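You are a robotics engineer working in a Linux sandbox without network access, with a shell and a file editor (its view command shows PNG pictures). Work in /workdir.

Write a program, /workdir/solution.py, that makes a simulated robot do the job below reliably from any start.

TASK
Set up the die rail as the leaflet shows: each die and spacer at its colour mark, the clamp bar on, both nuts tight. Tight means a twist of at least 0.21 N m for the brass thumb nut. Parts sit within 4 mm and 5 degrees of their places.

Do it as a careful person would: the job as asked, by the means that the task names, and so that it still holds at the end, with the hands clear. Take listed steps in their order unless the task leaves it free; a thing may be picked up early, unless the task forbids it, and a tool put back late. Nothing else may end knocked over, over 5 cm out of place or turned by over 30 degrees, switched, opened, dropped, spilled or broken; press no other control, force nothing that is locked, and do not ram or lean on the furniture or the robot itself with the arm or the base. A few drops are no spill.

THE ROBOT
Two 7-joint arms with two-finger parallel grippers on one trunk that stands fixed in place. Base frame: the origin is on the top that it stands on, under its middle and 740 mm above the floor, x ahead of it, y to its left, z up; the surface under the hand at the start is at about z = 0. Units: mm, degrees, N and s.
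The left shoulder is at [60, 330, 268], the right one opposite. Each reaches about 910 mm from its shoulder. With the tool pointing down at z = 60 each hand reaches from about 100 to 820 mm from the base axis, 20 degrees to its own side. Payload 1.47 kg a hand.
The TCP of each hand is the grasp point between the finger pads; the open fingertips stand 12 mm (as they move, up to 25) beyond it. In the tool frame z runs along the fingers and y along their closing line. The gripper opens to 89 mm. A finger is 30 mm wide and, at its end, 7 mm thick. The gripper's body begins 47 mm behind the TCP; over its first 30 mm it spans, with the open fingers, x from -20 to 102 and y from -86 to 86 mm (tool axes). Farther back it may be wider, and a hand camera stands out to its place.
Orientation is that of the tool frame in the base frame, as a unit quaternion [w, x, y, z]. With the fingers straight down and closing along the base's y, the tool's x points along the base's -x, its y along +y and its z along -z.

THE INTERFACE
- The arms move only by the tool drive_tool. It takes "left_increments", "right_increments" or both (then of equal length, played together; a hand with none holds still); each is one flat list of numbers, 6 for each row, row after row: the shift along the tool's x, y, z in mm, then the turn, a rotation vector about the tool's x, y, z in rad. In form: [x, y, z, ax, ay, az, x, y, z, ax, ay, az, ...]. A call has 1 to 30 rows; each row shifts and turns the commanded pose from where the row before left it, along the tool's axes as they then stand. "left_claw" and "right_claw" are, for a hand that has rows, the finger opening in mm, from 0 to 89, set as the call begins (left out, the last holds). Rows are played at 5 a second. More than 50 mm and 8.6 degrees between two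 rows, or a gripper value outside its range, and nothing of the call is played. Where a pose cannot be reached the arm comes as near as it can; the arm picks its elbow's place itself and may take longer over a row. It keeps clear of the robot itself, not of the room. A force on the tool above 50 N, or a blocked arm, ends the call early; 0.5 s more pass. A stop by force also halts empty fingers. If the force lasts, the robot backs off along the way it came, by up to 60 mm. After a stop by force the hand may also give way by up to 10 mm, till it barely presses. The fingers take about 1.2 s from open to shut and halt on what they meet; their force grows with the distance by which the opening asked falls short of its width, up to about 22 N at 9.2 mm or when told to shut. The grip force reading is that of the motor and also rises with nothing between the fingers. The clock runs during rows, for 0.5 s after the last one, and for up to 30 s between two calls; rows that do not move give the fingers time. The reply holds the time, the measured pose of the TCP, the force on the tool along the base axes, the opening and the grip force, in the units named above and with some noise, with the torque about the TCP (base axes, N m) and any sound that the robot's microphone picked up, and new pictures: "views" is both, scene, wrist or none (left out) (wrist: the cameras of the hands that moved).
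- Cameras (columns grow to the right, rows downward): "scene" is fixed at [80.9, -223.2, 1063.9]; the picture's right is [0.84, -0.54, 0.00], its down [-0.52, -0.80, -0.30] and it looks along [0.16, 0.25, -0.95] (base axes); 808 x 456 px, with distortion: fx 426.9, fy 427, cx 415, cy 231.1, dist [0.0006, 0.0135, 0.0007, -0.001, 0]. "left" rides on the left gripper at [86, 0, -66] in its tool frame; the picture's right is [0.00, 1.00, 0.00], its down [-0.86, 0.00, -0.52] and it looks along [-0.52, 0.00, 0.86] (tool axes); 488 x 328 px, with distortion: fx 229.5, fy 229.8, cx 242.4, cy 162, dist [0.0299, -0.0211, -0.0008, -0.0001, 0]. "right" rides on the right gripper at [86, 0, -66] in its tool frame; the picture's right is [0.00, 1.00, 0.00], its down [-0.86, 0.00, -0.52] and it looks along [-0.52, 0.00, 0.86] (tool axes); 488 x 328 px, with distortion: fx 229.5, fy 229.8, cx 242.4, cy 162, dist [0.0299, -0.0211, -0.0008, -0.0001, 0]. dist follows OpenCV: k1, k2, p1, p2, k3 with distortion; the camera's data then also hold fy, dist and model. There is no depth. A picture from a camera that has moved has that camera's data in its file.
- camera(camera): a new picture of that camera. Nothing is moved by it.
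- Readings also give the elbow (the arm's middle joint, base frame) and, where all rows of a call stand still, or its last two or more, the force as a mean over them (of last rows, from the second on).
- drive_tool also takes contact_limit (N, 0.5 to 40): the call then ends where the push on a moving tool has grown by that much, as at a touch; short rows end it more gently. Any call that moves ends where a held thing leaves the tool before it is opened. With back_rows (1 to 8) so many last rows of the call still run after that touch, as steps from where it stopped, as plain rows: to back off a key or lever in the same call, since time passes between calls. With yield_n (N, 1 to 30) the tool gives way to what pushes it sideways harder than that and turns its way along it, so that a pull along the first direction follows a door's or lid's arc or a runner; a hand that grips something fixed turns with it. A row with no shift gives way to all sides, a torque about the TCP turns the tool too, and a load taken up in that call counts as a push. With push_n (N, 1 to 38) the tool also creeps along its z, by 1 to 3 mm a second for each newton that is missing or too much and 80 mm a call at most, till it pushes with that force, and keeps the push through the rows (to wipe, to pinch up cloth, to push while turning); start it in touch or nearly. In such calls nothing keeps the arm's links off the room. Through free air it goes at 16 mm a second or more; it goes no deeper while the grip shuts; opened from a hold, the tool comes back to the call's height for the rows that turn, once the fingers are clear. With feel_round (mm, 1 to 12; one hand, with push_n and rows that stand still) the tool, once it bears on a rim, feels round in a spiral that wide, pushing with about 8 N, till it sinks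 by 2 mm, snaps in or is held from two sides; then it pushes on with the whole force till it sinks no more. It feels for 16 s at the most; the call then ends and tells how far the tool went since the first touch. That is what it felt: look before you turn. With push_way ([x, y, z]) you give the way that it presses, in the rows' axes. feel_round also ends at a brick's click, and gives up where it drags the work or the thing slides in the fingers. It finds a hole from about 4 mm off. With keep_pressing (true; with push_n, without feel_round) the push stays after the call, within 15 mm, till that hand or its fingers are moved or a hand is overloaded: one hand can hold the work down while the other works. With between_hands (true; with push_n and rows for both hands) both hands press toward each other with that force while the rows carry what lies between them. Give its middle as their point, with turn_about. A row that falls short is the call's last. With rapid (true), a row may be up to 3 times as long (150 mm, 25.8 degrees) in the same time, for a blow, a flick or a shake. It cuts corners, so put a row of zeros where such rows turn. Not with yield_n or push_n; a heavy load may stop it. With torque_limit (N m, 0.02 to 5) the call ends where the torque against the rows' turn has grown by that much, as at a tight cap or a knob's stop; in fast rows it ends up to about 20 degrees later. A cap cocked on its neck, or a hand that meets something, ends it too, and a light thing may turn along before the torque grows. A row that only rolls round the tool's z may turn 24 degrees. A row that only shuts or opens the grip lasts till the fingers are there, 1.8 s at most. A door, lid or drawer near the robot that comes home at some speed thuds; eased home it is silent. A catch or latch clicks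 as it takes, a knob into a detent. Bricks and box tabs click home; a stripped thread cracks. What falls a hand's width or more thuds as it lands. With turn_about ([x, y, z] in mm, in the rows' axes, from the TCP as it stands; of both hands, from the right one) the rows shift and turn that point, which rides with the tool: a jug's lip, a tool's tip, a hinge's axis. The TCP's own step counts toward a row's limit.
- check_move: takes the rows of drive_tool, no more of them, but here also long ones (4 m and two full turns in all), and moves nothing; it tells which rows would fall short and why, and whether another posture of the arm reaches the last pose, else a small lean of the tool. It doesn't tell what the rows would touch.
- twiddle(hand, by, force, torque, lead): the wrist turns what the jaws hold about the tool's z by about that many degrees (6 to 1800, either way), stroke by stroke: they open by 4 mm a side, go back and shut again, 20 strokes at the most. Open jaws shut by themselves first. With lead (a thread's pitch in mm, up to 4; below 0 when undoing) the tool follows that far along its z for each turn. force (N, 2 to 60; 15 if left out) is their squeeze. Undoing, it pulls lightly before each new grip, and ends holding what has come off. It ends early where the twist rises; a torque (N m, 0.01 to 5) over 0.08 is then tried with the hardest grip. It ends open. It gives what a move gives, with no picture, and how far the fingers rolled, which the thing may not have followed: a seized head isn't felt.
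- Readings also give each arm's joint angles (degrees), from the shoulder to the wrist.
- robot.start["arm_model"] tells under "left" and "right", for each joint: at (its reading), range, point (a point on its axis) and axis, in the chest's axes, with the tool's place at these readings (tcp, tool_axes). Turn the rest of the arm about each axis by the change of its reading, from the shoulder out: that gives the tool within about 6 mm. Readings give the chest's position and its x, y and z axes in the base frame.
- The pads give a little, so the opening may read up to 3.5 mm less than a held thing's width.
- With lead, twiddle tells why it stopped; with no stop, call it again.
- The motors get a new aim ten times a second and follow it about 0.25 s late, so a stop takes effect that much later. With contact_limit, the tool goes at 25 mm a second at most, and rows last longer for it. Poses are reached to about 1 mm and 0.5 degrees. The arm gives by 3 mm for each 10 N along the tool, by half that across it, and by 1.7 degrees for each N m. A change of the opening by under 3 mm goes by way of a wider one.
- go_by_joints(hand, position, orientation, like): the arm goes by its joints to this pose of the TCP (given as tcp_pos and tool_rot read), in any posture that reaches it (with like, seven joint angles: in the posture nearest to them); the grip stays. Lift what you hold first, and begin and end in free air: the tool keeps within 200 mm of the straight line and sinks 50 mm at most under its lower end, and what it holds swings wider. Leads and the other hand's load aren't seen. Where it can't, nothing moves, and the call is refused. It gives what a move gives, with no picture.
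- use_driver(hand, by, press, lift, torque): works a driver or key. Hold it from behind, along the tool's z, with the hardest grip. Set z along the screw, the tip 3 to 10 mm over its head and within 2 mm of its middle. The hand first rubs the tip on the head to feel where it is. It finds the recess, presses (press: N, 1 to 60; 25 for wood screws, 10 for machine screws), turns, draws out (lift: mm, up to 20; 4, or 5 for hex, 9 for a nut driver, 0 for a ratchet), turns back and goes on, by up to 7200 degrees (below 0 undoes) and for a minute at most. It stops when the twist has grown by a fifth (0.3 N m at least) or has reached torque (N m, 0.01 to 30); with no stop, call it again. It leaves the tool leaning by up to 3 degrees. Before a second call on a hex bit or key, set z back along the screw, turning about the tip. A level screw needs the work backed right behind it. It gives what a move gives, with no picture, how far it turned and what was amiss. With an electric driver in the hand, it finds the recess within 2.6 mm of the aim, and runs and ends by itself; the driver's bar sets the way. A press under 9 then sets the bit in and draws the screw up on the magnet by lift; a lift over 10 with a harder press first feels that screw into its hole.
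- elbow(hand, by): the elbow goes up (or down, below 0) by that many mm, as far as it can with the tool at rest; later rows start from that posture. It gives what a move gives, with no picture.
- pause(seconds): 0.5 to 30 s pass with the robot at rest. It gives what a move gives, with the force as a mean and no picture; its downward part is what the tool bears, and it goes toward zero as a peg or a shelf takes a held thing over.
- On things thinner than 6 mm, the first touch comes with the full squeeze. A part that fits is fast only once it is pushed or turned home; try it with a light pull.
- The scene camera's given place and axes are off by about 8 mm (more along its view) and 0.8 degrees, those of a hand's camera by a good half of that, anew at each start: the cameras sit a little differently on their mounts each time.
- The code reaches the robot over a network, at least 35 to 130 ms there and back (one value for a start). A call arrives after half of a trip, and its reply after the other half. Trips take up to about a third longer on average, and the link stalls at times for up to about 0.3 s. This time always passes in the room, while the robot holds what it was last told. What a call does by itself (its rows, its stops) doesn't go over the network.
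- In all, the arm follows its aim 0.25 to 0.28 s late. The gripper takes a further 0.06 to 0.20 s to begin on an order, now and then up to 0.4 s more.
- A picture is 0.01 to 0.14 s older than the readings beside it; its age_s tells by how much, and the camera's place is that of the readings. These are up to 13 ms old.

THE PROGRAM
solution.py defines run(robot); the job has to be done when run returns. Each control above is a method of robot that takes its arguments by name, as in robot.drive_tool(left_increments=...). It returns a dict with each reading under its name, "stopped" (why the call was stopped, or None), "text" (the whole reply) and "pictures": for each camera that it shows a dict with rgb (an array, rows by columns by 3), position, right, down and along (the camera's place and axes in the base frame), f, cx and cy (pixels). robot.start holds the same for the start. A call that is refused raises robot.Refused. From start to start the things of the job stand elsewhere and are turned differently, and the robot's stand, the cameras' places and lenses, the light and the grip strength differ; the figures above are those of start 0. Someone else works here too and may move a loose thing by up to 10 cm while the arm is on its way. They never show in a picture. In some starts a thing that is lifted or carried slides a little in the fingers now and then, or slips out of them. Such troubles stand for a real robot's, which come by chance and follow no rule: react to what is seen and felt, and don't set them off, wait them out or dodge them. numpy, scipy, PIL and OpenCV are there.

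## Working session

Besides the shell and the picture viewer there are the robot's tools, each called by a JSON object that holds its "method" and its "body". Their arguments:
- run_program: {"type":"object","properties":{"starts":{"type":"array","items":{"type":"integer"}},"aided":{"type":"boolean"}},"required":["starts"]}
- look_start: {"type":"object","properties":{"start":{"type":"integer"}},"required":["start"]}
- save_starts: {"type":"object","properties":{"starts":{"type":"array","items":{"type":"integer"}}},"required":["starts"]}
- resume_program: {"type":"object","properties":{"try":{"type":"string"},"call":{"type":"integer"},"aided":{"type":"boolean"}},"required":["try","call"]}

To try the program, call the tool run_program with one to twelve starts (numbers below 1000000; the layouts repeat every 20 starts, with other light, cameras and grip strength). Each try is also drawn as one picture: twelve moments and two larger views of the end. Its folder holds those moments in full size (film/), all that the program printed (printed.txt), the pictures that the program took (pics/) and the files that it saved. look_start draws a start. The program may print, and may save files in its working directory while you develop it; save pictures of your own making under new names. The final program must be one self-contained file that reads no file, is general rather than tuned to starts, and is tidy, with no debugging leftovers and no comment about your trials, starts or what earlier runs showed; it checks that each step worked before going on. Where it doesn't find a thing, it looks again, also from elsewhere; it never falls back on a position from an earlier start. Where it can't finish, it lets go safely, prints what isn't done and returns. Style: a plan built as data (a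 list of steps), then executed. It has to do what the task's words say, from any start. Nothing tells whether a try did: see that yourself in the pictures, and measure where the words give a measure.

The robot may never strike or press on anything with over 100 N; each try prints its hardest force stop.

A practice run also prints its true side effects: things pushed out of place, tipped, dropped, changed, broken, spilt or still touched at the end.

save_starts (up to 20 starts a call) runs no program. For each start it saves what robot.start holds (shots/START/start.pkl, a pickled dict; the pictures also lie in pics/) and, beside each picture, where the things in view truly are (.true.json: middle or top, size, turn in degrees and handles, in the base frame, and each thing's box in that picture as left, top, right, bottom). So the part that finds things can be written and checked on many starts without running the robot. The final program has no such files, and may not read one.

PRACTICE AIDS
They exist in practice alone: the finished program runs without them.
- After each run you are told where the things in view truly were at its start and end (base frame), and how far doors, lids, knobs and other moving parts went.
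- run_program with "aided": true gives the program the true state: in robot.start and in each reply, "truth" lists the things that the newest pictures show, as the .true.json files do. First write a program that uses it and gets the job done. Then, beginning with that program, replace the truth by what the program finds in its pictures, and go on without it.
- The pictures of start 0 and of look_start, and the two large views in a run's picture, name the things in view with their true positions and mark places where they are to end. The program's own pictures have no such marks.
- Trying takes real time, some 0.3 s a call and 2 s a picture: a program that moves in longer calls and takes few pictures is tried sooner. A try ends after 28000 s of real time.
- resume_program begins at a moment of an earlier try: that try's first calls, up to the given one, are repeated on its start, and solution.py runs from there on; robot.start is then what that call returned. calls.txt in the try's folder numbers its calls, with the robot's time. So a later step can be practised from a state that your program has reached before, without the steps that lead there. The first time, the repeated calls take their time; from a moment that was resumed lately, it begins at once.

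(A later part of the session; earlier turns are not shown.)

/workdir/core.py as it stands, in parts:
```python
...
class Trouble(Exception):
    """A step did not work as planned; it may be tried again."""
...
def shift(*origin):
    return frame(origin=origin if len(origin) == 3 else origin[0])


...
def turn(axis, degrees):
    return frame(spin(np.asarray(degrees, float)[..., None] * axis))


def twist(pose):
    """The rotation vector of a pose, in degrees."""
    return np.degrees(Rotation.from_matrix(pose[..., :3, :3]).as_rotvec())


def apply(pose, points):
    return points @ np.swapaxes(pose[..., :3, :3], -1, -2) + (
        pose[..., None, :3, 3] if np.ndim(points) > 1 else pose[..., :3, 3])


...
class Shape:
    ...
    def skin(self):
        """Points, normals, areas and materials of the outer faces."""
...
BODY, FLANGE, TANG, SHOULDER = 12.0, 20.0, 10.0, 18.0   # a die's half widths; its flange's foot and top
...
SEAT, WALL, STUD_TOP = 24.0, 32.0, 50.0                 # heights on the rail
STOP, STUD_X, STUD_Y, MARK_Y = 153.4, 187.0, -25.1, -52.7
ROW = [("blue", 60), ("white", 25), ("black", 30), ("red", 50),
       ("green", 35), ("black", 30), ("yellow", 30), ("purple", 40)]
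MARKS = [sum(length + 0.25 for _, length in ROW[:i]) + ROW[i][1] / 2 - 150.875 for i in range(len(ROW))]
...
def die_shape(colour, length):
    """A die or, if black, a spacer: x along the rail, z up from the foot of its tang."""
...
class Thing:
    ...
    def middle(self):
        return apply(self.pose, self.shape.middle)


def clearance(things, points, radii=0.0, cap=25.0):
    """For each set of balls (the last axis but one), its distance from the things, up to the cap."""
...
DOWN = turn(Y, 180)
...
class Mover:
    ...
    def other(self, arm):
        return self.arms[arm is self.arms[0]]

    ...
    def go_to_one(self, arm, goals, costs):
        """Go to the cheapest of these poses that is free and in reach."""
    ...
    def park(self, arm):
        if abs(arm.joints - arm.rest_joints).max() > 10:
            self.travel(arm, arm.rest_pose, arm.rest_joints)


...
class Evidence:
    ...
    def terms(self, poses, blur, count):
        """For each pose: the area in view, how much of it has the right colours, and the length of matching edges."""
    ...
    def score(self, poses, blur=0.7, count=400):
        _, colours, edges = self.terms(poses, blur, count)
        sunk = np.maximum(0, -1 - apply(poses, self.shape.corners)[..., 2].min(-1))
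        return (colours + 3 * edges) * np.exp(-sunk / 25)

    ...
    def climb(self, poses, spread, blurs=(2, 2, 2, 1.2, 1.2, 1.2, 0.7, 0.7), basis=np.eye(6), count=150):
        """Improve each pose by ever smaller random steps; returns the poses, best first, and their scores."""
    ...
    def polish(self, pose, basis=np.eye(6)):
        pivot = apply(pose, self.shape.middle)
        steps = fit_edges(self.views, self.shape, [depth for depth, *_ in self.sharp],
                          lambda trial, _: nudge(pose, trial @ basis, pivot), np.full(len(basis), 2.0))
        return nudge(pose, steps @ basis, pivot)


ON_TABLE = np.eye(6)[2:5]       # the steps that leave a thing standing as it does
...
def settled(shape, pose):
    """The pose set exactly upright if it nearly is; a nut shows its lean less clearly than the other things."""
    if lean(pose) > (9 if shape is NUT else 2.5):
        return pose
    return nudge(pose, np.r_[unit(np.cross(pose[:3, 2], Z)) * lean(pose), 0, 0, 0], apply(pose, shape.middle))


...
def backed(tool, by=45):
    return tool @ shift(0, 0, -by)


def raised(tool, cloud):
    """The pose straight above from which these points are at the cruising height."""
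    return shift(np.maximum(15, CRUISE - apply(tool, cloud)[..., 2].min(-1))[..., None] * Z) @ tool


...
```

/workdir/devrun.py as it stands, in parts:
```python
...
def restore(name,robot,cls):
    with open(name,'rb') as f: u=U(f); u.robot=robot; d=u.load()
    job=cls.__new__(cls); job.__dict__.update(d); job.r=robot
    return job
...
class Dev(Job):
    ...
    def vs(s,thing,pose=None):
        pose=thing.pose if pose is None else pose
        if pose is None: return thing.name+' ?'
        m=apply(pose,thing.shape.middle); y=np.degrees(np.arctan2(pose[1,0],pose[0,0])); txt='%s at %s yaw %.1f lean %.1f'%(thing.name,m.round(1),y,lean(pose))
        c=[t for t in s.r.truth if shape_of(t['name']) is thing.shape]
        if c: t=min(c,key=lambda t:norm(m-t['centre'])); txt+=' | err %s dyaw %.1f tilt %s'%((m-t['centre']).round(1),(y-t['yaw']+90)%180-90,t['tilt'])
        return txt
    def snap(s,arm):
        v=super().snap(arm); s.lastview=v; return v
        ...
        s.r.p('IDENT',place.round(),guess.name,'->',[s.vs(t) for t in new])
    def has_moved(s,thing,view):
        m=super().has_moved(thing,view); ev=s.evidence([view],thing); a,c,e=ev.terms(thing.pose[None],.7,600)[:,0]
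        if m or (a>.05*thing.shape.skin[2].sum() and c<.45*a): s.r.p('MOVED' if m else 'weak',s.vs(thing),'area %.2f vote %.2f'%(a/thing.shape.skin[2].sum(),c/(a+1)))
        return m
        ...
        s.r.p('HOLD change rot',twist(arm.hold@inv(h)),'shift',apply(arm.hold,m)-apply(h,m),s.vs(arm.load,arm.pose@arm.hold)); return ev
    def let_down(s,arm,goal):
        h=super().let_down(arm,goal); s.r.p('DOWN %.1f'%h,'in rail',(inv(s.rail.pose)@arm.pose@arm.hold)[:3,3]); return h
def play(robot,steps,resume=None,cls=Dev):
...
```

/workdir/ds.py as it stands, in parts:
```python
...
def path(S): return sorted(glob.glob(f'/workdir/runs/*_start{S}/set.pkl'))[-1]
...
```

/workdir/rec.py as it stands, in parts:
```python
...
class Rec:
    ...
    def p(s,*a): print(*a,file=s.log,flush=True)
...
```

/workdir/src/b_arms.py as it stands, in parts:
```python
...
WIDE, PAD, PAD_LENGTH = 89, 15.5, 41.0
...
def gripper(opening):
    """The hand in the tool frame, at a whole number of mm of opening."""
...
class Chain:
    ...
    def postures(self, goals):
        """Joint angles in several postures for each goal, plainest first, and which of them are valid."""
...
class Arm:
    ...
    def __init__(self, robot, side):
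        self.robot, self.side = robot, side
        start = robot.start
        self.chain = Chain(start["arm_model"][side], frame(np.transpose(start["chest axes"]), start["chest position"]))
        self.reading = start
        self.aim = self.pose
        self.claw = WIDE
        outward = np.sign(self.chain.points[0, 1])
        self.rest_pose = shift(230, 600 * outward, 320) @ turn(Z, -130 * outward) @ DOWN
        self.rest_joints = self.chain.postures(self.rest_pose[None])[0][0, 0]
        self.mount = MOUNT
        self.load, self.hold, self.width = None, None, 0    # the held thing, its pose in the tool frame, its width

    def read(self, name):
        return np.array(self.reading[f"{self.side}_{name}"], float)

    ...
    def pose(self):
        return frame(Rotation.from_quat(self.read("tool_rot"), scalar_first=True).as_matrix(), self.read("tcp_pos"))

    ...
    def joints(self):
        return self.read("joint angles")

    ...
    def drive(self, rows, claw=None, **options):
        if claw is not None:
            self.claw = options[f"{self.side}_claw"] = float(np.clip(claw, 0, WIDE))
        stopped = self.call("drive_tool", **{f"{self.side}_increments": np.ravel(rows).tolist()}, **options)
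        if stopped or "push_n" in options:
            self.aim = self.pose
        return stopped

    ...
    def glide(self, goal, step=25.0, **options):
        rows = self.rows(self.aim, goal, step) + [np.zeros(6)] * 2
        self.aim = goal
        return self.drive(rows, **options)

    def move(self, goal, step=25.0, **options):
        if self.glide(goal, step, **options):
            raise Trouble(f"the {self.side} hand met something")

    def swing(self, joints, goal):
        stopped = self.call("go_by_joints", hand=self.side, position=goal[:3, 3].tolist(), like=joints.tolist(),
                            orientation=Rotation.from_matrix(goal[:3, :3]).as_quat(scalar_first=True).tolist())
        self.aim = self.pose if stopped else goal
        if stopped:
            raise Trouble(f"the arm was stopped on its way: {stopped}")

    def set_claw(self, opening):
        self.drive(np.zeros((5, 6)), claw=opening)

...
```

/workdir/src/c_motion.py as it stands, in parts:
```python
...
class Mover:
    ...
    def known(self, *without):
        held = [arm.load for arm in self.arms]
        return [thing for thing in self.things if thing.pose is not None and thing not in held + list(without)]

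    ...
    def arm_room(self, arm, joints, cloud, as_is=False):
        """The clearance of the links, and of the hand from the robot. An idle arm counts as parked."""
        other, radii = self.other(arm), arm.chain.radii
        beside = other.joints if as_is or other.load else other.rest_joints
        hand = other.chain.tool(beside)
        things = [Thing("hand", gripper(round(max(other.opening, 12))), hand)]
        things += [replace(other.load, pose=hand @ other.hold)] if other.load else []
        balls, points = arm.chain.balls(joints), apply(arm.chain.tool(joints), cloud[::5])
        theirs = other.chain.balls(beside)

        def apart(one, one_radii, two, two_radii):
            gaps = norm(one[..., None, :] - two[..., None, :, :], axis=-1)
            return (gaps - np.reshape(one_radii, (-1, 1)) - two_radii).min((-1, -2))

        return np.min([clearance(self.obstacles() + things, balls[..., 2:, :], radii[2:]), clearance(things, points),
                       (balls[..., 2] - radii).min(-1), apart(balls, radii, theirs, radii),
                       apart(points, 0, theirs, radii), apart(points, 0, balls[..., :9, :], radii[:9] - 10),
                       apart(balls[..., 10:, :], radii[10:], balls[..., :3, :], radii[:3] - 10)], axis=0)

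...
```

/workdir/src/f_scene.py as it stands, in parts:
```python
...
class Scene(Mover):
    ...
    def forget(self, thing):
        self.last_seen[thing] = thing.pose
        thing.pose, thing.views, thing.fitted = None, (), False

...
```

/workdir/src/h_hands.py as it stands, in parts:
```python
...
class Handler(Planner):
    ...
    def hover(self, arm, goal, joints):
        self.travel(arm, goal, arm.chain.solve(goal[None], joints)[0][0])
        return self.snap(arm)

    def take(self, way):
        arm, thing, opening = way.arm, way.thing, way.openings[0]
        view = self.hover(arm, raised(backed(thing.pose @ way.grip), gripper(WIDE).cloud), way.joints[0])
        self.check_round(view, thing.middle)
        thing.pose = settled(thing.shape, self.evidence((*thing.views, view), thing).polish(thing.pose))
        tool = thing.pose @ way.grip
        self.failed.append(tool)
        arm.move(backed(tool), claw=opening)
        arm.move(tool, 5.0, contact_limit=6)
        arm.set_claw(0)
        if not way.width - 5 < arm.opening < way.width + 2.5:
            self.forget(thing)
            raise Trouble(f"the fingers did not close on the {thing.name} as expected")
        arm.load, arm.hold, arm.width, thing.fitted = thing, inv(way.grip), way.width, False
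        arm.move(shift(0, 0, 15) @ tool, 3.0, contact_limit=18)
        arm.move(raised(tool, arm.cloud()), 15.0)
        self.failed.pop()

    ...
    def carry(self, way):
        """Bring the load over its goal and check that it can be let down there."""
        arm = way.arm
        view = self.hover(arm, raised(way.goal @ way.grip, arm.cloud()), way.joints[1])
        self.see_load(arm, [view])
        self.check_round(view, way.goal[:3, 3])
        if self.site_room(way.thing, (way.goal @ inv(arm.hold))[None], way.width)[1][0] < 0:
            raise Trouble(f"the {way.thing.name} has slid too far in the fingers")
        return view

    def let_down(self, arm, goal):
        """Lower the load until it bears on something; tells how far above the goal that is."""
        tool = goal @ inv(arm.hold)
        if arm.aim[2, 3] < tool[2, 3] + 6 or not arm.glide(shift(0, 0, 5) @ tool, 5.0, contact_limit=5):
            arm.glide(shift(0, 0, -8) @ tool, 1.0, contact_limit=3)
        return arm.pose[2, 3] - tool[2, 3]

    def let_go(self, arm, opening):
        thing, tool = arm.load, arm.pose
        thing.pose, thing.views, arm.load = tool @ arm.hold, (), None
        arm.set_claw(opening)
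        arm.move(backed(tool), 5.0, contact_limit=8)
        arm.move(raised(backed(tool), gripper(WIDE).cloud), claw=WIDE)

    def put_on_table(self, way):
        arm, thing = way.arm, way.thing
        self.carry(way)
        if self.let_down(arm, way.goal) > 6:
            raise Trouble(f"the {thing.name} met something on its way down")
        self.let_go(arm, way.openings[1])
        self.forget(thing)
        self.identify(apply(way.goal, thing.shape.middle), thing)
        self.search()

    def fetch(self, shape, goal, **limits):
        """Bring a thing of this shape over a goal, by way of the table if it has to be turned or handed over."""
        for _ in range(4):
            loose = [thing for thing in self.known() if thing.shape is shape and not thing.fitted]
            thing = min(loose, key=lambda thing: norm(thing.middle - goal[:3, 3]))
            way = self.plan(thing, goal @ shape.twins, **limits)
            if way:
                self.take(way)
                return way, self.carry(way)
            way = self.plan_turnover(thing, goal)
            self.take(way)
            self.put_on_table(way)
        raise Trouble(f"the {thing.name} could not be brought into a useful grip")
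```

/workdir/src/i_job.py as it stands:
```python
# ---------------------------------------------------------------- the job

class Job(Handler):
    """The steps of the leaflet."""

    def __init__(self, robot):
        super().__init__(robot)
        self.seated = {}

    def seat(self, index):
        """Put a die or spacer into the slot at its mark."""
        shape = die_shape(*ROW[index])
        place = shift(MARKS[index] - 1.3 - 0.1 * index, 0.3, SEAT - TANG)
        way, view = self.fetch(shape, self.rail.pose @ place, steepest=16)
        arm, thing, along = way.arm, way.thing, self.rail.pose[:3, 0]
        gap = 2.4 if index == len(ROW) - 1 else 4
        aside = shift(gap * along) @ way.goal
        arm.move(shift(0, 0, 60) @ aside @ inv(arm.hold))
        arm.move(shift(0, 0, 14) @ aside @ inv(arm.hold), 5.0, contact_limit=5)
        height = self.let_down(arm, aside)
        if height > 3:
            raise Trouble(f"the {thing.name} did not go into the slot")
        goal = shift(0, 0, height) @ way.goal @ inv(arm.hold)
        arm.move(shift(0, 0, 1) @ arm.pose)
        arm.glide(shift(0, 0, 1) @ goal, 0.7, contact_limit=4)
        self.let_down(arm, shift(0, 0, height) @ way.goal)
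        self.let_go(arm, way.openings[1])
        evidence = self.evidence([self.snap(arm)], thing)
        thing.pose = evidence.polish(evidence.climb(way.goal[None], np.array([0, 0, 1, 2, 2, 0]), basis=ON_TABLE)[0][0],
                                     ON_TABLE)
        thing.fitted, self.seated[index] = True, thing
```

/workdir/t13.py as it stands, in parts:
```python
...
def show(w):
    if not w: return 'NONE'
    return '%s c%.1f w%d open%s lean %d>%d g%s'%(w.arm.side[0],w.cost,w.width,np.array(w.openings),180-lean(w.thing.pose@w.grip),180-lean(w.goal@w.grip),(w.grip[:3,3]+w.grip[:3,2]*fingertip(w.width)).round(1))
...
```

```bash
cd /workdir && python3 - <<'E'
def sub(p,a,b):
    s=open(p).read(); assert s.count(a)==1,(p,a,s.count(a)); open(p,'w').write(s.replace(a,b))
sub('src/b_arms.py',"shift(230, 600 * outward, 320)","shift(350, 630 * outward, 320)")
sub('src/c_motion.py',"apart(balls, radii, theirs, radii),","apart(balls, radii, theirs, radii) - 38,")
sub('src/b_arms.py','''    def swing(''','''    def press(self, force, rows=np.zeros((8, 6)), **options):
        """Creep straight down until the hand pushes with this force."""
        return self.drive(rows, push_n=force, push_way=(-self.aim[2, :3]).tolist(), **options)

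    def swing(''')
s=open('src/f_scene.py').read()
a=s.index('    def has_moved(')
s=s[:a]+'''    def is_gone(self, thing, view):
        """Whether a picture that shows enough of a thing's place shows it gone from there."""
        area, colours, _ = self.evidence([view], thing).terms(thing.pose[None], 0.7, 600)[:, 0]
        return area > 0.15 * thing.shape.skin[2].sum() and colours < 0.2 * area

    def has_drifted(self, thing, view):
        evidence = self.evidence([view], thing)
        poses, scores = evidence.climb(thing.pose[None], np.array([0, 0, 5, 4, 4, 0]), basis=ON_TABLE)
        drift = norm(apply(poses[0], thing.shape.corners) - apply(thing.pose, thing.shape.corners), axis=1).mean()
        return drift > 3 and scores[0] > 1.15 * evidence.score(thing.pose[None])[0]

    def check_round(self, view, target):
        """Make sure that a thing and the loose things round it are still where they were seen."""
        moved = [thing for thing in self.known() if thing in self.large + self.small and not thing.fitted
                 and clearance([thing], target.middle[None], cap=131.0) < 130
                 and (self.is_gone(thing, view) or thing is target and self.has_drifted(thing, view))]
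        for thing in moved:
            self.forget(thing)
        if moved:
            raise Trouble("no longer in its place: " + ", ".join(thing.name for thing in moved))
'''
open('src/f_scene.py','w').write(s)
sub('src/h_hands.py','''        view = self.hover(arm, raised(backed(thing.pose @ way.grip), gripper(WIDE).cloud), way.joints[0])
        self.check_round(view, thing.middle)
        thing.pose = settled(thing.shape, self.evidence((*thing.views, view), thing).polish(thing.pose))
        tool = thing.pose @ way.grip
        self.failed.append(tool)
''','''        self.failed.append(thing.pose @ way.grip)
        view = self.hover(arm, raised(backed(thing.pose @ way.grip), gripper(WIDE).cloud), way.joints[0])
        self.check_round(view, thing)
        thing.pose = settled(thing.shape, self.evidence((*thing.views, view), thing).polish(thing.pose))
        tool = thing.pose @ way.grip
''')
sub('src/h_hands.py',"        self.check_round(view, way.goal[:3, 3])\n","")
sub('src/h_hands.py','''        if arm.aim[2, 3] < tool[2, 3] + 6 or not arm.glide(shift(0, 0, 5) @ tool, 5.0, contact_limit=5):
            arm.glide(shift(0, 0, -8) @ tool, 1.0, contact_limit=3)
''','''        if not arm.glide(shift(0, 0, free) @ tool, 5.0, contact_limit=5):
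            arm.press(8, yield_n=1.5)
''')
sub('src/h_hands.py','def let_down(self, arm, goal):','def let_down(self, arm, goal, free=13):')
sub('src/h_hands.py',"        return view\n\n    def let_down","\n    def let_down")
sub('src/h_hands.py',"                return way, self.carry(way)","                self.carry(way)\n                return way")
open('src/i_job.py','w').write('''# ---------------------------------------------------------------- the job

class Job(Handler):
    """The steps of the leaflet."""

    def __init__(self, robot):
        super().__init__(robot)
        self.seated = {}

    def on_rail(self, thing):
        return inv(self.rail.pose) @ thing.pose

    def gap_for(self, index):
        """Where the free stretch of the slot round a mark begins and ends."""
        ends = [(i, self.on_rail(thing)[0, 3], ROW[i][1] / 2) for i, thing in self.seated.items() if thing.fitted]
        return (max([-STOP] + [x + half for i, x, half in ends if i < index]),
                min([STOP] + [x - half for i, x, half in ends if i > index]))

    def seat(self, index):
        """Put a die or spacer into the slot, a little off its neighbour, and slide it up to its mark."""
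        shape, half = die_shape(*ROW[index]), ROW[index][1] / 2
        low, high = self.gap_for(index)
        entry, target = min(low + half + 4, (low + high) / 2), MARKS[index] - 1.6 - 0.15 * index
        way = self.fetch(shape, self.rail.pose @ shift(entry, 0, SEAT - TANG), steepest=16)
        arm, thing, along = way.arm, way.thing, self.rail.pose[:3, 0]
        place = way.goal
        for _ in range(4):
            arm.move(shift(0, 0, 58) @ place @ inv(arm.hold), 8.0)
            height = self.let_down(arm, place)
            if 5 < height < 14 and high - entry - half > 5:
                arm.press(10, feel_round=3)
                height = (arm.pose @ arm.hold)[2, 3] - place[2, 3]
            if height < 5:
                break
            arm.move(shift(0, 0, 58 - height) @ arm.pose, 8.0)
            place = shift((1.5 if height > 14 else -1.5) * along) @ place
        else:
            raise Trouble(f"the {thing.name} did not go into the slot")
        if index < len(ROW) - 1:
            arm.glide(shift((target - (inv(self.rail.pose) @ arm.pose @ arm.hold)[0, 3]) * along) @ arm.pose, 1.0,
                      contact_limit=10)
        self.let_go(arm, way.openings[1])
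        evidence = self.evidence([self.snap(arm)], thing)
        start = self.rail.pose @ shift(self.on_rail(thing)[0, 3] - entry, 0, 0) @ inv(self.rail.pose) @ way.goal
        thing.pose = evidence.polish(evidence.climb(start[None], np.array([0, 0, 1, 2, 2, 0]), basis=ON_TABLE)[0][0],
                                     ON_TABLE)
        thing.fitted, self.seated[index] = True, thing
''')
s=open('devrun.py').read()
a=s.index('    def has_moved('); b=s.index('    def take(')
s=s[:a]+'''    def is_gone(s,thing,view):
        m=super().is_gone(thing,view); ev=s.evidence([view],thing); a,c,e=ev.terms(thing.pose[None],.7,600)[:,0]
        if m or (a>.15*thing.shape.skin[2].sum() and c<.35*a): s.r.p('GONE' if m else 'weak',s.vs(thing),'area %.2f vote %.2f'%(a/thing.shape.skin[2].sum(),c/(a+1)))
        return m
    def has_drifted(s,thing,view):
        m=super().has_drifted(thing,view)
        if m: s.r.p('DRIFTED',s.vs(thing))
        return m
'''+s[b:]
s=s.replace("def let_down(s,arm,goal):\n        h=super().let_down(arm,goal)","def let_down(s,arm,goal,*a):\n        h=super().let_down(arm,goal,*a)")
open('devrun.py','w').write(s)
E
python3 build.py; cat > solution.py <<'E'
import sys; sys.path.insert(0,'/workdir')
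from devrun import *
def run(robot): play(robot,[('survey',)]+[('seat',i) for i in range(8)])
E
cat > show.sh <<'E'
#!/bin/bash
# show.sh RUN [pattern]
for d in runs/$1_start*; do echo == $d; sed -n '/STEP seat\|STEP lay\|STEP scr\|STEP tight/,$p' $d/log.txt | grep -E "^[A-Za-z]|REFUSED" | grep -vE "${2:-STEP}" | cut -c1-${3:-200}; done
E
chmod +x show.sh
```

```text
1524 lines; longest 120
```

{"method": "run_program", "body": {"starts": [0,1,2,5], "aided": true}}

```text
start 0: the program ran to its end; ended at 592 s after 222 calls; force stops 0; side effects: none; picture: runs/014_start0/film.png
truly, at the start (base frame, mm): green-marked die middle [136.0, 125.0, 26.0], turned 169.0 degrees; gap spacer middle [302.0, 349.0, 30.0], turned -94.0 degrees; purple-marked die middle [377.0, 343.0, 36.0], turned -94.0 degrees; white-marked die middle [446.0, 220.0, 26.0], turned -54.0 degrees; yellow-marked die middle [308.0, -404.0, 26.0], turned 15.0 degrees; blue-marked die middle [285.0, -309.0, 36.0], turned -86.0 degrees; gap spacer middle [459.0, -400.0, 20.0], turned -177.0 degrees; red-marked die middle [562.0, -326.0, 26.0], turned -180.0 degrees; clamp bar middle [429.0, -23.0, 36.0], turned -92.0 degrees; brass thumb nut middle [496.0, 48.0, 11.0], turned 37.0 degrees; brass thumb nut middle [495.0, -133.0, 11.0], turned -1.0 degrees; bar rest middle [458.0, -24.0, 8.0], turned -92.0 degrees; leaflet middle [629.0, -10.0, 133.0], turned -90.0 degrees; die block middle [322.0, -307.0, 10.0], turned -86.0 degrees; die block middle [339.0, 346.0, 10.0], turned -94.0 degrees
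truly, at the end (base frame, mm): green-marked die middle [325.0, -42.0, 40.0], turned 90.0 degrees; gap spacer middle [325.0, 41.0, 34.0], turned -90.0 degrees; purple-marked die middle [325.0, -141.0, 40.0], turned -90.0 degrees; white-marked die middle [325.0, 69.0, 40.0], turned -90.0 degrees; yellow-marked die middle [325.0, -104.0, 40.0], turned 90.0 degrees; blue-marked die middle [325.0, 112.0, 40.0], turned -90.0 degrees; gap spacer middle [325.0, -74.0, 34.0], turned -90.0 degrees; red-marked die middle [325.0, 1.0, 40.0], turned -90.0 degrees; clamp bar middle [429.0, -23.0, 36.0], turned -92.0 degrees; brass thumb nut middle [496.0, 48.0, 11.0], turned 37.0 degrees; brass thumb nut middle [495.0, -133.0, 11.0], turned -1.0 degrees; die block middle [322.0, -307.0, 10.0], turned -86.0 degrees; bar rest middle [458.0, -24.0, 8.0], turned -92.0 degrees; leaflet middle [629.0, -10.0, 133.0], turned -90.0 degrees
done 958

start 1: the program ran to its end; ended at 475 s after 161 calls; force stops 0; side effects: dr green is still touched; picture: runs/014_start1/film.png
truly, at the start (base frame, mm): green-marked die middle [294.0, 284.0, 24.0], turned -168.0 degrees; gap spacer middle [341.0, 450.0, 20.0], turned -7.0 degrees; purple-marked die middle [405.0, 466.0, 26.0], turned -42.0 degrees; white-marked die middle [481.0, 226.0, 26.0], turned -44.0 degrees; yellow-marked die middle [220.0, -199.0, 26.0], turned 102.0 degrees; blue-marked die middle [347.0, -265.0, 36.0], turned -90.0 degrees; gap spacer middle [419.0, -365.0, 20.0], turned -7.0 degrees; red-marked die middle [579.0, -243.0, 26.0], turned 65.0 degrees; clamp bar middle [392.0, 80.0, 35.0], turned -82.0 degrees; brass thumb nut middle [473.0, 167.0, 11.0], turned 154.0 degrees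; brass thumb nut middle [477.0, 23.0, 17.0], turned -33.0 degrees; die block middle [385.0, -265.0, 10.0], turned -90.0 degrees; leaflet middle [622.0, 42.0, 133.0], turned -91.0 degrees; die block middle [385.0, 346.0, 10.0], turned -90.0 degrees; bar rest middle [435.0, 55.0, 8.0], turned -90.0 degrees
truly, at the end (base frame, mm): green-marked die middle [295.0, 285.0, 117.0], turned -168.0 degrees; gap spacer middle [325.0, 91.0, 34.0], turned -90.0 degrees; purple-marked die middle [405.0, 466.0, 26.0], turned -42.0 degrees; white-marked die middle [325.0, 119.0, 40.0], turned -90.0 degrees; yellow-marked die middle [220.0, -199.0, 26.0], turned 102.0 degrees; blue-marked die middle [325.0, 161.0, 40.0], turned -90.0 degrees; red-marked die middle [325.0, 51.0, 40.0], turned 90.0 degrees; clamp bar middle [392.0, 80.0, 35.0], turned -82.0 degrees; brass thumb nut middle [473.0, 167.0, 11.0], turned 154.0 degrees; brass thumb nut middle [477.0, 23.0, 17.0], turned -33.0 degrees; die block middle [385.0, 346.0, 10.0], turned -90.0 degrees; bar rest middle [435.0, 55.0, 8.0], turned -90.0 degrees; leaflet middle [622.0, 42.0, 133.0], turned -91.0 degrees
failed seat [4] no clear way for the right arm

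start 2: the program ran to its end; ended at 431 s after 142 calls; force stops 0; side effects: none; picture: runs/014_start2/film.png
truly, at the start (base frame, mm): green-marked die middle [335.0, 514.0, 26.0], turned -12.0 degrees; gap spacer middle [407.0, 486.0, 20.0], turned -121.0 degrees; purple-marked die middle [372.0, 384.0, 36.0], turned -90.0 degrees; white-marked die middle [547.0, 452.0, 26.0], turned 88.0 degrees; yellow-marked die middle [161.0, -196.0, 26.0], turned -168.0 degrees; blue-marked die middle [389.0, -330.0, 26.0], turned -58.0 degrees; gap spacer middle [415.0, -220.0, 30.0], turned -88.0 degrees; red-marked die middle [592.0, -222.0, 26.0], turned 149.0 degrees; clamp bar middle [419.0, 114.0, 36.0], turned -93.0 degrees; brass thumb nut middle [478.0, 147.0, 17.0], turned -93.0 degrees; brass thumb nut middle [489.0, 64.0, 17.0], turned 37.0 degrees; die block middle [378.0, -222.0, 10.0], turned -88.0 degrees; die block middle [334.0, 384.0, 10.0], turned -90.0 degrees; leaflet middle [623.0, 57.0, 133.0], turned -91.0 degrees; bar rest middle [448.0, 113.0, 8.0], turned -93.0 degrees
truly, at the end (base frame, mm): green-marked die middle [335.0, 514.0, 26.0], turned -12.0 degrees; gap spacer middle [325.0, 141.0, 34.0], turned -90.0 degrees; purple-marked die middle [372.0, 384.0, 36.0], turned -90.0 degrees; white-marked die middle [325.0, 169.0, 40.0], turned 90.0 degrees; yellow-marked die middle [161.0, -196.0, 26.0], turned -168.0 degrees; blue-marked die middle [325.0, 211.0, 40.0], turned 90.0 degrees; gap spacer middle [415.0, -220.0, 30.0], turned -88.0 degrees; red-marked die middle [563.0, -281.0, 18.0], turned 152.0 degrees; clamp bar middle [419.0, 114.0, 36.0], turned -93.0 degrees; brass thumb nut middle [478.0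, 147.0, 17.0], turned -93.0 degrees; brass thumb nut middle [489.0, 64.0, 17.0], turned 37.0 degrees; die block middle [378.0, -222.0, 10.0], turned -88.0 degrees; leaflet middle [623.0, 57.0, 133.0], turned -91.0 degrees; bar rest middle [448.0, 113.0, 8.0], turned -93.0 degrees; die block middle [334.0, 384.0, 10.0], turned -90.0 degrees
failed seat [3] the fingers did not close on the red die as expected

start 5: the program ran to its end; ended at 455 s after 155 calls; force stops 0; side effects: none; picture: runs/014_start5/film.png
truly, at the start (base frame, mm): green-marked die middle [175.0, 247.0, 26.0], turned 83.0 degrees; gap spacer middle [279.0, 381.0, 20.0], turned 117.0 degrees; purple-marked die middle [395.0, 346.0, 24.0], turned -18.0 degrees; white-marked die middle [586.0, 308.0, 26.0], turned 50.0 degrees; yellow-marked die middle [136.0, -213.0, 26.0], turned -103.0 degrees; blue-marked die middle [342.0, -342.0, 36.0], turned -90.0 degrees; gap spacer middle [413.0, -408.0, 19.0], turned -160.0 degrees; red-marked die middle [563.0, -276.0, 26.0], turned -71.0 degrees; clamp bar middle [426.0, -38.0, 36.0], turned -91.0 degrees; brass thumb nut middle [494.0, 87.0, 11.0], turned 16.0 degrees; brass thumb nut middle [477.0, -118.0, 11.0], turned -94.0 degrees; die block middle [379.0, 283.0, 10.0], turned -91.0 degrees; die block middle [379.0, -342.0, 10.0], turned -90.0 degrees; leaflet middle [629.0, -3.0, 133.0], turned -90.0 degrees; bar rest middle [455.0, -38.0, 8.0], turned -91.0 degrees
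truly, at the end (base frame, mm): green-marked die middle [175.0, 247.0, 26.0], turned 83.0 degrees; gap spacer middle [325.0, 40.0, 34.0], turned 90.0 degrees; purple-marked die middle [395.0, 346.0, 24.0], turned -18.0 degrees; white-marked die middle [325.0, 69.0, 40.0], turned 90.0 degrees; yellow-marked die middle [136.0, -213.0, 26.0], turned -103.0 degrees; blue-marked die middle [325.0, 112.0, 40.0], turned -90.0 degrees; red-marked die middle [325.0, -4.0, 40.0], turned -90.0 degrees; clamp bar middle [426.0, -38.0, 36.0], turned -91.0 degrees; brass thumb nut middle [494.0, 87.0, 11.0], turned 16.0 degrees; brass thumb nut middle [477.0, -118.0, 11.0], turned -94.0 degrees; bar rest middle [455.0, -38.0, 8.0], turned -91.0 degrees; leaflet middle [629.0, -3.0, 133.0], turned -90.0 degrees; die block middle [379.0, 283.0, 10.0], turned -91.0 degrees; die block middle [379.0, -342.0, 10.0], turned -89.0 degrees
failed seat [4] go_by_joints was refused: it found no way there; nothing moved
```

```bash
cd /workdir && ./show.sh 014 "STEP|HOLD" 170; for s in 2 5; do grep -E "^ +[0-9R]" runs/014_start$s/log.txt | tail -16 | cut -c1-200; done
```

```text
== runs/014_start0
TAKE blue die at [ 284.8 -309.2   36.1] yaw -85.6 lean 0.0 | err [-0.2 -0.2  0.1] dyaw 0.4 tilt 0 left c2.6 w24 open[40 40] lean 0>0 g[-0.  0. 24.] goal [324.59 109.47  1
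DOWN -0.9 in rail [-118.76    0.82   13.08]
SEATED [-0.78 -0.33  0.  ] blue die at [324.3 111.7  40. ] yaw -90.1 lean 0.0 | err [-0.7  0.7  0. ] dyaw -0.1 tilt 0
TAKE white die at [445.9 219.4  26.2] yaw 126.1 lean 0.0 | err [-0.1 -0.6  0.2] dyaw 0.1 tilt 0 right c3.3 w24 open[40 35] lean 0>0 g[-2.5  0.  24. ] goal [324.63  65.22 
DOWN -0.0 in rail [-75.53   0.77  13.98]
SEATED [0.48 0.33 0.  ] white die at [325.   67.7  40. ] yaw 90.2 lean 0.0 | err [-0.  -0.3  0. ] dyaw 0.2 tilt 0
TAKE spacer at [301.7 348.4  30.1] yaw 85.5 lean 0.0 | err [-0.3 -0.6  0.1] dyaw -0.5 tilt 0 left c4.9 w24 open[40 35] lean 0>0 g[-0.  0. 24.] goal [324.65  36.21  14.  ]
DOWN -0.4 in rail [-46.07   0.08  13.58]
SEATED [-0.46  0.42  0.  ] spacer at [325.1  40.9  34. ] yaw 89.4 lean 0.0 | err [ 0.1 -0.1  0. ] dyaw -0.6 tilt 0
TAKE red die at [ 562.2 -325.8   25.7] yaw 0.6 lean 0.0 | err [ 0.2  0.2 -0.3] dyaw 0.6 tilt 0 right c2.2 w24 open[40 40] lean 0>0 g[-0.  0. 24.] goal [324.68  -3.1   14.
DOWN -0.7 in rail [-7.16  0.78 13.28]
SEATED [ 0.35 -0.41  0.  ] red die at [324.3  -0.2  40. ] yaw 90.1 lean 0.0 | err [-0.7 -0.2  0. ] dyaw 0.1 tilt 0
TAKE green die at [135.4 124.9  26.3] yaw 168.6 lean 0.0 | err [-0.6 -0.1  0.3] dyaw -0.4 tilt 0 right c1.9 w24 open[40 40] lean 0>0 g[-0.  0. 24.] goal [324.72 -46.66  1
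DOWN 0.8 in rail [35.97  0.72 14.78]
SEATED [ 0.   -0.44  0.  ] green die at [324.3 -42.6  40. ] yaw 90.2 lean 0.0 | err [-0.7 -0.6  0. ] dyaw 0.2 tilt 0
TAKE spacer at [ 458.8 -399.5   20.5] yaw 2.7 lean 0.0 | err [-0.2  0.5  0.5] dyaw -0.3 tilt 0 right c2.7 w24 open[40 35] lean 0>0 g[ 0. -0. 24.] goal [324.75 -79.06  14.
DOWN 0.4 in rail [68.8   0.76 14.38]
SEATED [-0.87  0.27  0.  ] spacer at [325.  -74.4  34. ] yaw 89.9 lean 0.0 | err [ 0.  -0.4  0. ] dyaw -0.1 tilt 0
TAKE yellow die at [ 307.5 -404.4   25.7] yaw 15.1 lean 0.0 | err [-0.5 -0.4 -0.3] dyaw 0.1 tilt 0 right c4.0 w24 open[40 35] lean 0>0 g[-0.  0. 24.] goal [ 324.77 -108.4
DOWN 0.2 in rail [97.97  0.37 14.18]
SEATED [-0.96 -0.43  0.  ] yellow die at [ 324.3 -104.6   40. ] yaw 90.3 lean 0.0 | err [-0.7 -0.6  0. ] dyaw 0.3 tilt 0
TAKE purple die at [376.7 342.8  36.5] yaw 85.4 lean 0.0 | err [-0.3 -0.2  0.5] dyaw -0.6 tilt 0 left c2.5 w24 open[40 40] lean 0>0 g[ 0.  0. 24.] goal [ 324.8  -141.47  
DOWN 0.6 in rail [131.03  -0.33  14.58]
SEATED [ 0.37 -0.48  0.  ] purple die at [ 324.3 -141.2   40. ] yaw 89.9 lean 0.0 | err [-0.7 -0.2  0. ] dyaw -0.1 tilt 0
== runs/014_start1
TAKE blue die at [ 347.1 -264.9   35.7] yaw -89.9 lean 0.0 | err [ 0.1  0.1 -0.3] dyaw 0.1 tilt 0 left c2.2 w24 open[40 40] lean 0>0 g[-0.  0. 24.] goal [324.62 159.39  1
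DOWN -0.3 in rail [-119.18    0.15   13.68]
SEATED [-0.87 -0.11  0.  ] blue die at [324.5 161.7  40. ] yaw -90.1 lean 0.0 | err [-0.5  0.7  0. ] dyaw -0.1 tilt 0
TAKE white die at [481.5 226.   26.1] yaw -43.4 lean 0.0 | err [0.5 0.  0.1] dyaw 0.6 tilt 0 right c3.3 w24 open[40 35] lean 0>0 g[ 2.5  0.  21. ] goal [324.66 115.23  14
DOWN -0.2 in rail [-75.64   0.73  13.79]
SEATED [-0.82  0.12  0.  ] white die at [324.8 118.9  40. ] yaw -90.0 lean 0.0 | err [-0.2 -0.1  0. ] dyaw 0.0 tilt 0
TAKE spacer at [340.9 450.5  20.1] yaw 172.7 lean 0.0 | err [-0.1  0.5  0.1] dyaw -0.3 tilt 0 left c3.3 w24 open[40 35] lean 0>0 g[-0.  0. 24.] goal [324.69  87.43  14.  
DOWN -1.0 in rail [-46.44   0.38  12.98]
SEATED [-4.47  0.21  0.  ] spacer at [324.9  94.8  34. ] yaw 89.4 lean 0.0 | err [-0.1  3.8  0. ] dyaw -0.6 tilt 0
TAKE red die at [ 579.5 -242.3   25.4] yaw -114.8 lean 0.0 | err [ 0.5  0.7 -0.6] dyaw 0.2 tilt 0 right c2.8 w24 open[40 40] lean 0>0 g[-0.  0. 24.] goal [324.72  50.84  
DOWN -0.7 in rail [-11.85   0.58  13.28]
SEATED [-1.08  0.63  0.  ] red die at [325.4  51.2  40. ] yaw -90.0 lean 0.0 | err [0.4 0.2 0. ] dyaw -0.0 tilt 0
TAKE green die at [294.2 284.4  24.4] yaw 12.0 lean 33.6 | err [0.2 0.4 0.4] dyaw 0.0 tilt 34 right c5.8 w35 open[42 51] lean 18>15 g[-0.  -2.1 18.3] goal [130. 150.   0.
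FAILED rkdir/devrun.py", line 71, in play
core.Trouble: no clear way for the right arm
== runs/014_start2
TAKE blue die at [ 388.8 -330.3   25.3] yaw -58.3 lean 0.0 | err [-0.2 -0.3 -0.7] dyaw -0.3 tilt 0 right c2.5 w24 open[40 40] lean 0>0 g[-0.  0. 24.] goal [324.83 209.37 
DOWN -0.4 in rail [-119.94    0.77   13.58]
SEATED [ 2.18 -0.22  0.  ] blue die at [324.6 208.7  40. ] yaw 90.0 lean 0.0 | err [-0.4  0.7  0. ] dyaw -0.0 tilt 0
TAKE white die at [547.2 451.5  26.1] yaw 87.9 lean 0.0 | err [ 0.2 -0.5  0.1] dyaw -0.1 tilt 0 left c3.2 w24 open[40 35] lean 0>0 g[-2.5  0.  24. ] goal [324.8  162.16  
DOWN 0.2 in rail [-71.86   0.71  14.18]
SEATED [0.84 0.92 0.  ] white die at [325.7 167.3  40. ] yaw 89.6 lean 0.0 | err [ 0.7 -0.7  0. ] dyaw -0.4 tilt 0
TAKE spacer at [407.3 486.3  20.8] yaw 59.3 lean 0.0 | err [0.3 0.3 0.8] dyaw 0.3 tilt 0 left c3.1 w24 open[40 35] lean 0>0 g[ 0. -0. 24.] goal [324.79 135.76  14.  ]
DOWN 0.3 in rail [-45.13   0.22  14.28]
SEATED [-0.85  0.2   0.  ] spacer at [325.  141.2  34. ] yaw 89.7 lean 0.0 | err [-0.   0.2  0. ] dyaw -0.3 tilt 0
TAKE red die at [ 592.2 -222.    26.1] yaw -30.6 lean 0.0 | err [ 0.2 -0.   0.1] dyaw 0.4 tilt 0 right c7.0 w24 open[31 40] lean 15>15 g[-1.5  0.  39.9] goal [324.76  97.
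FAILED  @ shift(entry, 0, SEAT - TANG), steepest=16)
core.Trouble: the fingers did not close on the red die as expected
== runs/014_start5
TAKE blue die at [ 341.5 -342.5   35.8] yaw -89.4 lean 0.0 | err [-0.5 -0.5 -0.2] dyaw 0.6 tilt 0 right c3.2 w60 open[76 76] lean 0>0 g[-0. -0. 24.] goal [324.47 109.11  
DOWN -0.5 in rail [-121.18    0.32   13.47]
SEATED [ 1.61 -0.01  0.  ] blue die at [324.5 109.   40. ] yaw -90.4 lean 0.0 | err [-0.5 -0.   0. ] dyaw -0.4 tilt 0
TAKE white die at [586.5 308.3  26.4] yaw 50.0 lean 0.0 | err [0.5 0.3 0.4] dyaw -0.0 tilt 0 left c3.4 w24 open[40 35] lean 0>0 g[-2.5  0.  21. ] goal [324.49  62.47  14.
DOWN -0.7 in rail [-71.85   0.85  13.29]
SEATED [-0.85  0.46  0.  ] white die at [324.9  68.7  40. ] yaw 90.0 lean 0.0 | err [-0.1 -0.3  0. ] dyaw -0.0 tilt 0
TAKE spacer at [278.6 380.8  20.2] yaw -63.0 lean 0.0 | err [-0.4 -0.2  0.2] dyaw 0.0 tilt 0 left c5.0 w24 open[40 35] lean 0>0 g[-0.  0. 24.] goal [324.5   37.19  14.  ]
DOWN 1.0 in rail [-46.42   0.97  14.98]
SEATED [0.57 0.38 0.  ] spacer at [324.9  39.5  34. ] yaw -89.5 lean 0.0 | err [-0.1 -0.5  0. ] dyaw 0.5 tilt 0
TAKE red die at [ 562.9 -276.1   26. ] yaw 108.8 lean 0.0 | err [-0.1 -0.1 -0. ] dyaw -0.2 tilt 0 right c2.5 w24 open[40 40] lean 0>0 g[-0.  0. 24.] goal [324.52  -4.48  
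DOWN -0.0 in rail [-6.19  0.39 13.98]
SEATED [ 4.17 -0.17  0.  ] red die at [324.4  -4.3  40. ] yaw 90.1 lean 0.0 | err [-0.6 -0.3  0. ] dyaw 0.1 tilt 0
TAKE green die at [175.2 247.   26.1] yaw 83.4 lean 0.0 | err [0.2 0.  0.1] dyaw 0.4 tilt 0 right c5.4 w24 open[40 40] lean 14>15 g[ 1.4 -0.  30.5] goal [324.54 -50.83  1
   REFUSED go_by_joints right position=[173.3, 230.4, 113.1] it found no way there; nothing moved [ 78.  19.   0. 118.   3.  28.  -7.]
FAILED ng.pose @ way.grip), gripper(WIDE).cloud), way.joints[0])
core.Trouble: go_by_joints was refused: it found no way there; nothing moved
  126 t388 [0.3+4.0] go_by l position=[324.8, 135.8, 140.9] -> [324.9, 135.4, 141.0] F[-0.5, -0.7, -1.1] w24.0 g24.1 0.0  
  127 t388 [0.0+2.1] drive l left=[0.0, 0.0, 0.0, 0.0, 0.0, 0.0] views=wrist -> [324.9, 135.5, 140.8] F[1.3, 0.1, 0.1] w24.0 g24.0   
  128 t390 [0.1+2.2] drive l left=[0.0, -0.0, 20.0, -0.0, -0.0, 0.0] -> [325.0, 135.5, 120.8] F[0.0, -0.6, 0.3] w24.0 g23.6   
  129 t393 [0.0+3.7] drive l left=[0.0, -0.0, 45.0, -0.0, -0.0, 0.0] contact_limit=5 -> [325.4, 135.6, 75.6] F[0.0, 0.0, -0.2] w24.0 g23.6   
  130 t395 [0.0+3.6] drive l left=[0.0, 0.0, 0.0, 0.0, 0.0, 0.0] push_n=8 push_way=[1.2246467991473463e-16, 2.7369110631342868e-48, 0.9999999999999778] yield_n=1.5 -> [324.8, 135.3, 63.2] F[1.3, -0.1,
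  131 t398 [0.0+3.3] drive l left=[7.1, 0.0, -0.0, 0.0, 0.0, 0.0] contact_limit=10 -> [324.8, 141.0, 63.0] F[-1.3, -5.0, 6.2] w24.0 g23.9   
  132 t400 [0.0+1.9] drive l left=[0.0, 0.0, 0.0, 0.0, 0.0, 0.0] left_claw=35.0 -> [324.7, 141.0, 63.0] F[-0.3, 0.9, 0.8] w34.8 g0.1   
  133 t403 [0.0+2.0] drive l left=[-1.4, 0.1, -44.8, 0.2, -0.0, 0.3] contact_limit=8 -> [323.6, 142.2, 105.4] F[-0.5, 0.2, -0.2] w34.8 g0.1   
  134 t405 [0.0+1.1] drive l left=[-0.1, 0.0, -15.0, -0.0, 0.0, 0.0] left_claw=89.0 -> [323.2, 142.2, 120.7] F[-0.2, -0.6, 0.2] w88.9 g0.1   
  135 t406 [0.0+1.7] drive l left=[0.0, 0.0, 0.0, 0.0, 0.0, 0.0] views=wrist -> [323.2, 142.2, 120.6] F[-0.8, 0.7, 0.2] w88.9 g0.0   
  136 t419 [14.5+8.3] go_by l position=[350.0, 630.0, 320.0] -> [350.1, 630.0, 320.1] F[-0.2, 1.1, -0.2] w88.9 g0.1 1.0  
  137 t421 [0.2+2.3] go_by r position=[606.5, -230.5, 122.5] -> [606.5, -228.6, 121.7] F[-0.8, 0.3, -0.1] w88.2 g0.0 0.0  
  138 t423 [0.0+2.4] drive r right=[0.0, 0.0, 0.0, 0.0, 0.0, 0.0] views=wrist -> [606.9, -230.5, 122.5] F[1.3, 0.9, 0.4] w88.2 g0.0   
  139 t425 [3.2+2.6] drive r right=[3.9, -0.0, 14.6, -0.0, -0.0, -0.1] right_claw=31.0 -> [606.3, -230.1, 107.1] F[-0.5, 0.7, -0.6] w30.3 g0.1   
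  140 t428 [0.0+2.8] drive r right=[0.0, 0.0, 45.0, -0.0, -0.0, 0.0] contact_limit=6 -> [596.3, -224.5, 63.8] F[0.0, -0.2, 0.2] w30.3 g0.1   
  141 t430 [0.0+1.8] drive r right=[0.0, 0.0, 0.0, 0.0, 0.0, 0.0] right_claw=0.0 -> [596.3, -224.5, 63.9] F[-1.0, -0.1, 0.4] w0.1 g17.7   
  140 t420 [2.0+2.0] drive r right=[-0.2, -0.0, 14.9, 0.0, -0.0, -0.1] right_claw=40.0 -> [562.4, -276.0, 94.6] F[0.3, 0.0, -0.2] w40.7 g0.1   
  141 t422 [0.0+2.6] drive r right=[-0.0, 0.0, 45.0, 0.0, 0.0, -0.0] contact_limit=6 -> [563.6, -275.8, 49.0] F[0.7, 0.0, 0.3] w40.7 g0.1   
  142 t425 [0.0+2.5] drive r right=[0.0, 0.0, 0.0, 0.0, 0.0, 0.0] right_claw=0.0 -> [563.5, -275.9, 49.0] F[-1.2, 0.4, 0.5] w23.9 g21.3   
  143 t427 [0.0+2.5] drive r right=[0.0, -0.0, -15.0, 0.0, 0.0, -0.0] contact_limit=18 -> [563.1, -275.6, 63.3] F[0.5, 0.3, -5.4] w23.9 g21.2   
  144 t429 [0.0+2.3] drive r right=[0.0, -0.0, -77.0, 0.0, 0.0, -0.0] -> [563.9, -275.4, 140.5] F[0.5, 0.0, -5.2] w23.9 g21.3   
  145 t431 [0.3+3.0] go_by r position=[324.5, -4.5, 140.9] -> [323.8, -4.8, 140.7] F[-0.7, -0.4, -4.1] w23.9 g20.8 12.0  
  146 t432 [0.0+1.9] drive r right=[0.0, 0.0, 0.0, 0.0, 0.0, 0.0] views=wrist -> [324.3, -4.9, 140.7] F[-0.4, -0.3, -4.7] w23.9 g20.8   
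  147 t434 [0.0+1.7] drive r right=[0.0, 0.0, 20.0, 0.0, -0.0, -0.0] -> [325.0, -4.6, 120.8] F[0.1, -0.2, -3.5] w23.9 g21.2   
  148 t437 [0.0+4.1] drive r right=[0.0, 0.0, 45.0, 0.0, -0.0, -0.0] contact_limit=5 -> [324.2, -4.8, 75.5] F[1.1, -0.3, -4.3] w23.9 g20.9   
  149 t439 [0.0+2.8] drive r right=[0.0, 0.0, 0.0, 0.0, 0.0, 0.0] push_n=8 push_way=[1.2246467991473463e-16, 2.7369110631342868e-48, 0.9999999999999778] yield_n=1.5 -> [324.7, -4.3, 62.9] F[0.7, 1.7, 
  150 t440 [0.0+2.2] drive r right=[6.0, 0.0, 0.0, -0.0, 0.0, 0.0] contact_limit=10 -> [324.7, -3.7, 62.9] F[-0.4, 0.2, -1.3] w23.9 g20.8  stopped in row 5 (right hand): the force on the tool changed 
  151 t442 [0.0+1.7] drive r right=[0.0, 0.0, 0.0, 0.0, 0.0, 0.0] right_claw=40.0 -> [324.7, -3.7, 62.9] F[-1.0, 0.0, -0.9] w39.4 g0.0   
  152 t445 [0.0+2.2] drive r right=[-0.0, -0.0, -45.0, 0.0, 0.0, -0.0] contact_limit=8 -> [324.4, -3.0, 107.9] F[0.4, -0.5, 0.1] w39.4 g0.0   
  153 t447 [0.0+1.2] drive r right=[0.0, 0.0, -15.0, 0.0, 0.0, -0.0] right_claw=89.0 -> [324.6, -3.6, 123.1] F[-0.8, -0.1, 0.4] w88.6 g0.1   
  154 t448 [0.0+1.6] drive r right=[0.0, 0.0, 0.0, 0.0, 0.0, 0.0] views=wrist -> [324.6, -3.6, 123.1] F[-0.4, 1.2, -0.4] w88.6 g0.1   
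   REFUSED go_by_joints right position=[173.3, 230.4, 113.1] it found no way there; nothing moved [ 78.  19.   0. 118.   3.  28.  -7.]
```

```bash
cd /workdir && cat > solution.py <<'E'
import sys; sys.path.insert(0,'/workdir')
from devrun import *
def run(robot):
    r=rec.Rec(robot); job=restore('/workdir/runs/014_start5/fail_155.pkl',r,Dev) if os.path.exists('/workdir/runs/014_start5/fail_155.pkl') else restore(glob.glob('/workdir/runs/014_start5/fail_*.pkl')[0],r,Dev)
    for a in job.arms: a.reading=robot.start
    rnd=np.random.default_rng(0); out=[]
    for arm in job.arms:
        o=job.other(arm); job.park(o); s=np.sign(arm.chain.points[0,1])
        g=shift(400,0,250)@turn(Z,-90*s)@DOWN; job.go_to_one(arm,g[None],np.zeros(1))
        for claw in 89,30:
            arm.set_claw(claw)
            for centre,lo,hi,n in (o.chain.points[0,:2],110,260,200),(np.zeros(2),90,230,100),(arm.chain.points[0,:2],110,260,100):
                k=0
                while k<n:
                    a=rnd.uniform(-1.4,1.4); p=np.r_[centre+rnd.uniform(lo,hi)*np.array([np.cos(a),np.sin(a)]),rnd.uniform(40,140)]
                    b=rnd.uniform(0,6.28); g=shift(p)@turn(np.array([np.cos(b),np.sin(b),0]),rnd.choice([0,15,15,30,45]))@turn(Z,rnd.uniform(0,360))@DOWN
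                    j,v=arm.chain.postures(g[None])
                    if not v.any(): continue
                    k+=1; m=inv(arm.pose)@g
                    txt=robot.check_move(**{arm.side+'_increments':np.r_[m[:3,3],np.radians(twist(m))].tolist()})['text']
                    out.append((arm.side,claw,g,j[0],v[0],o.joints,txt))
        arm.set_claw(89)
    pickle.dump(out,open('probe.pkl','wb'))
E
ls runs/014_start5/fail*; tail -2 runs/014_start5/calls.txt
```

```text
runs/014_start5/fail_154.pkl
153 447.0 s drive_tool
154 447.8 s drive_tool
```

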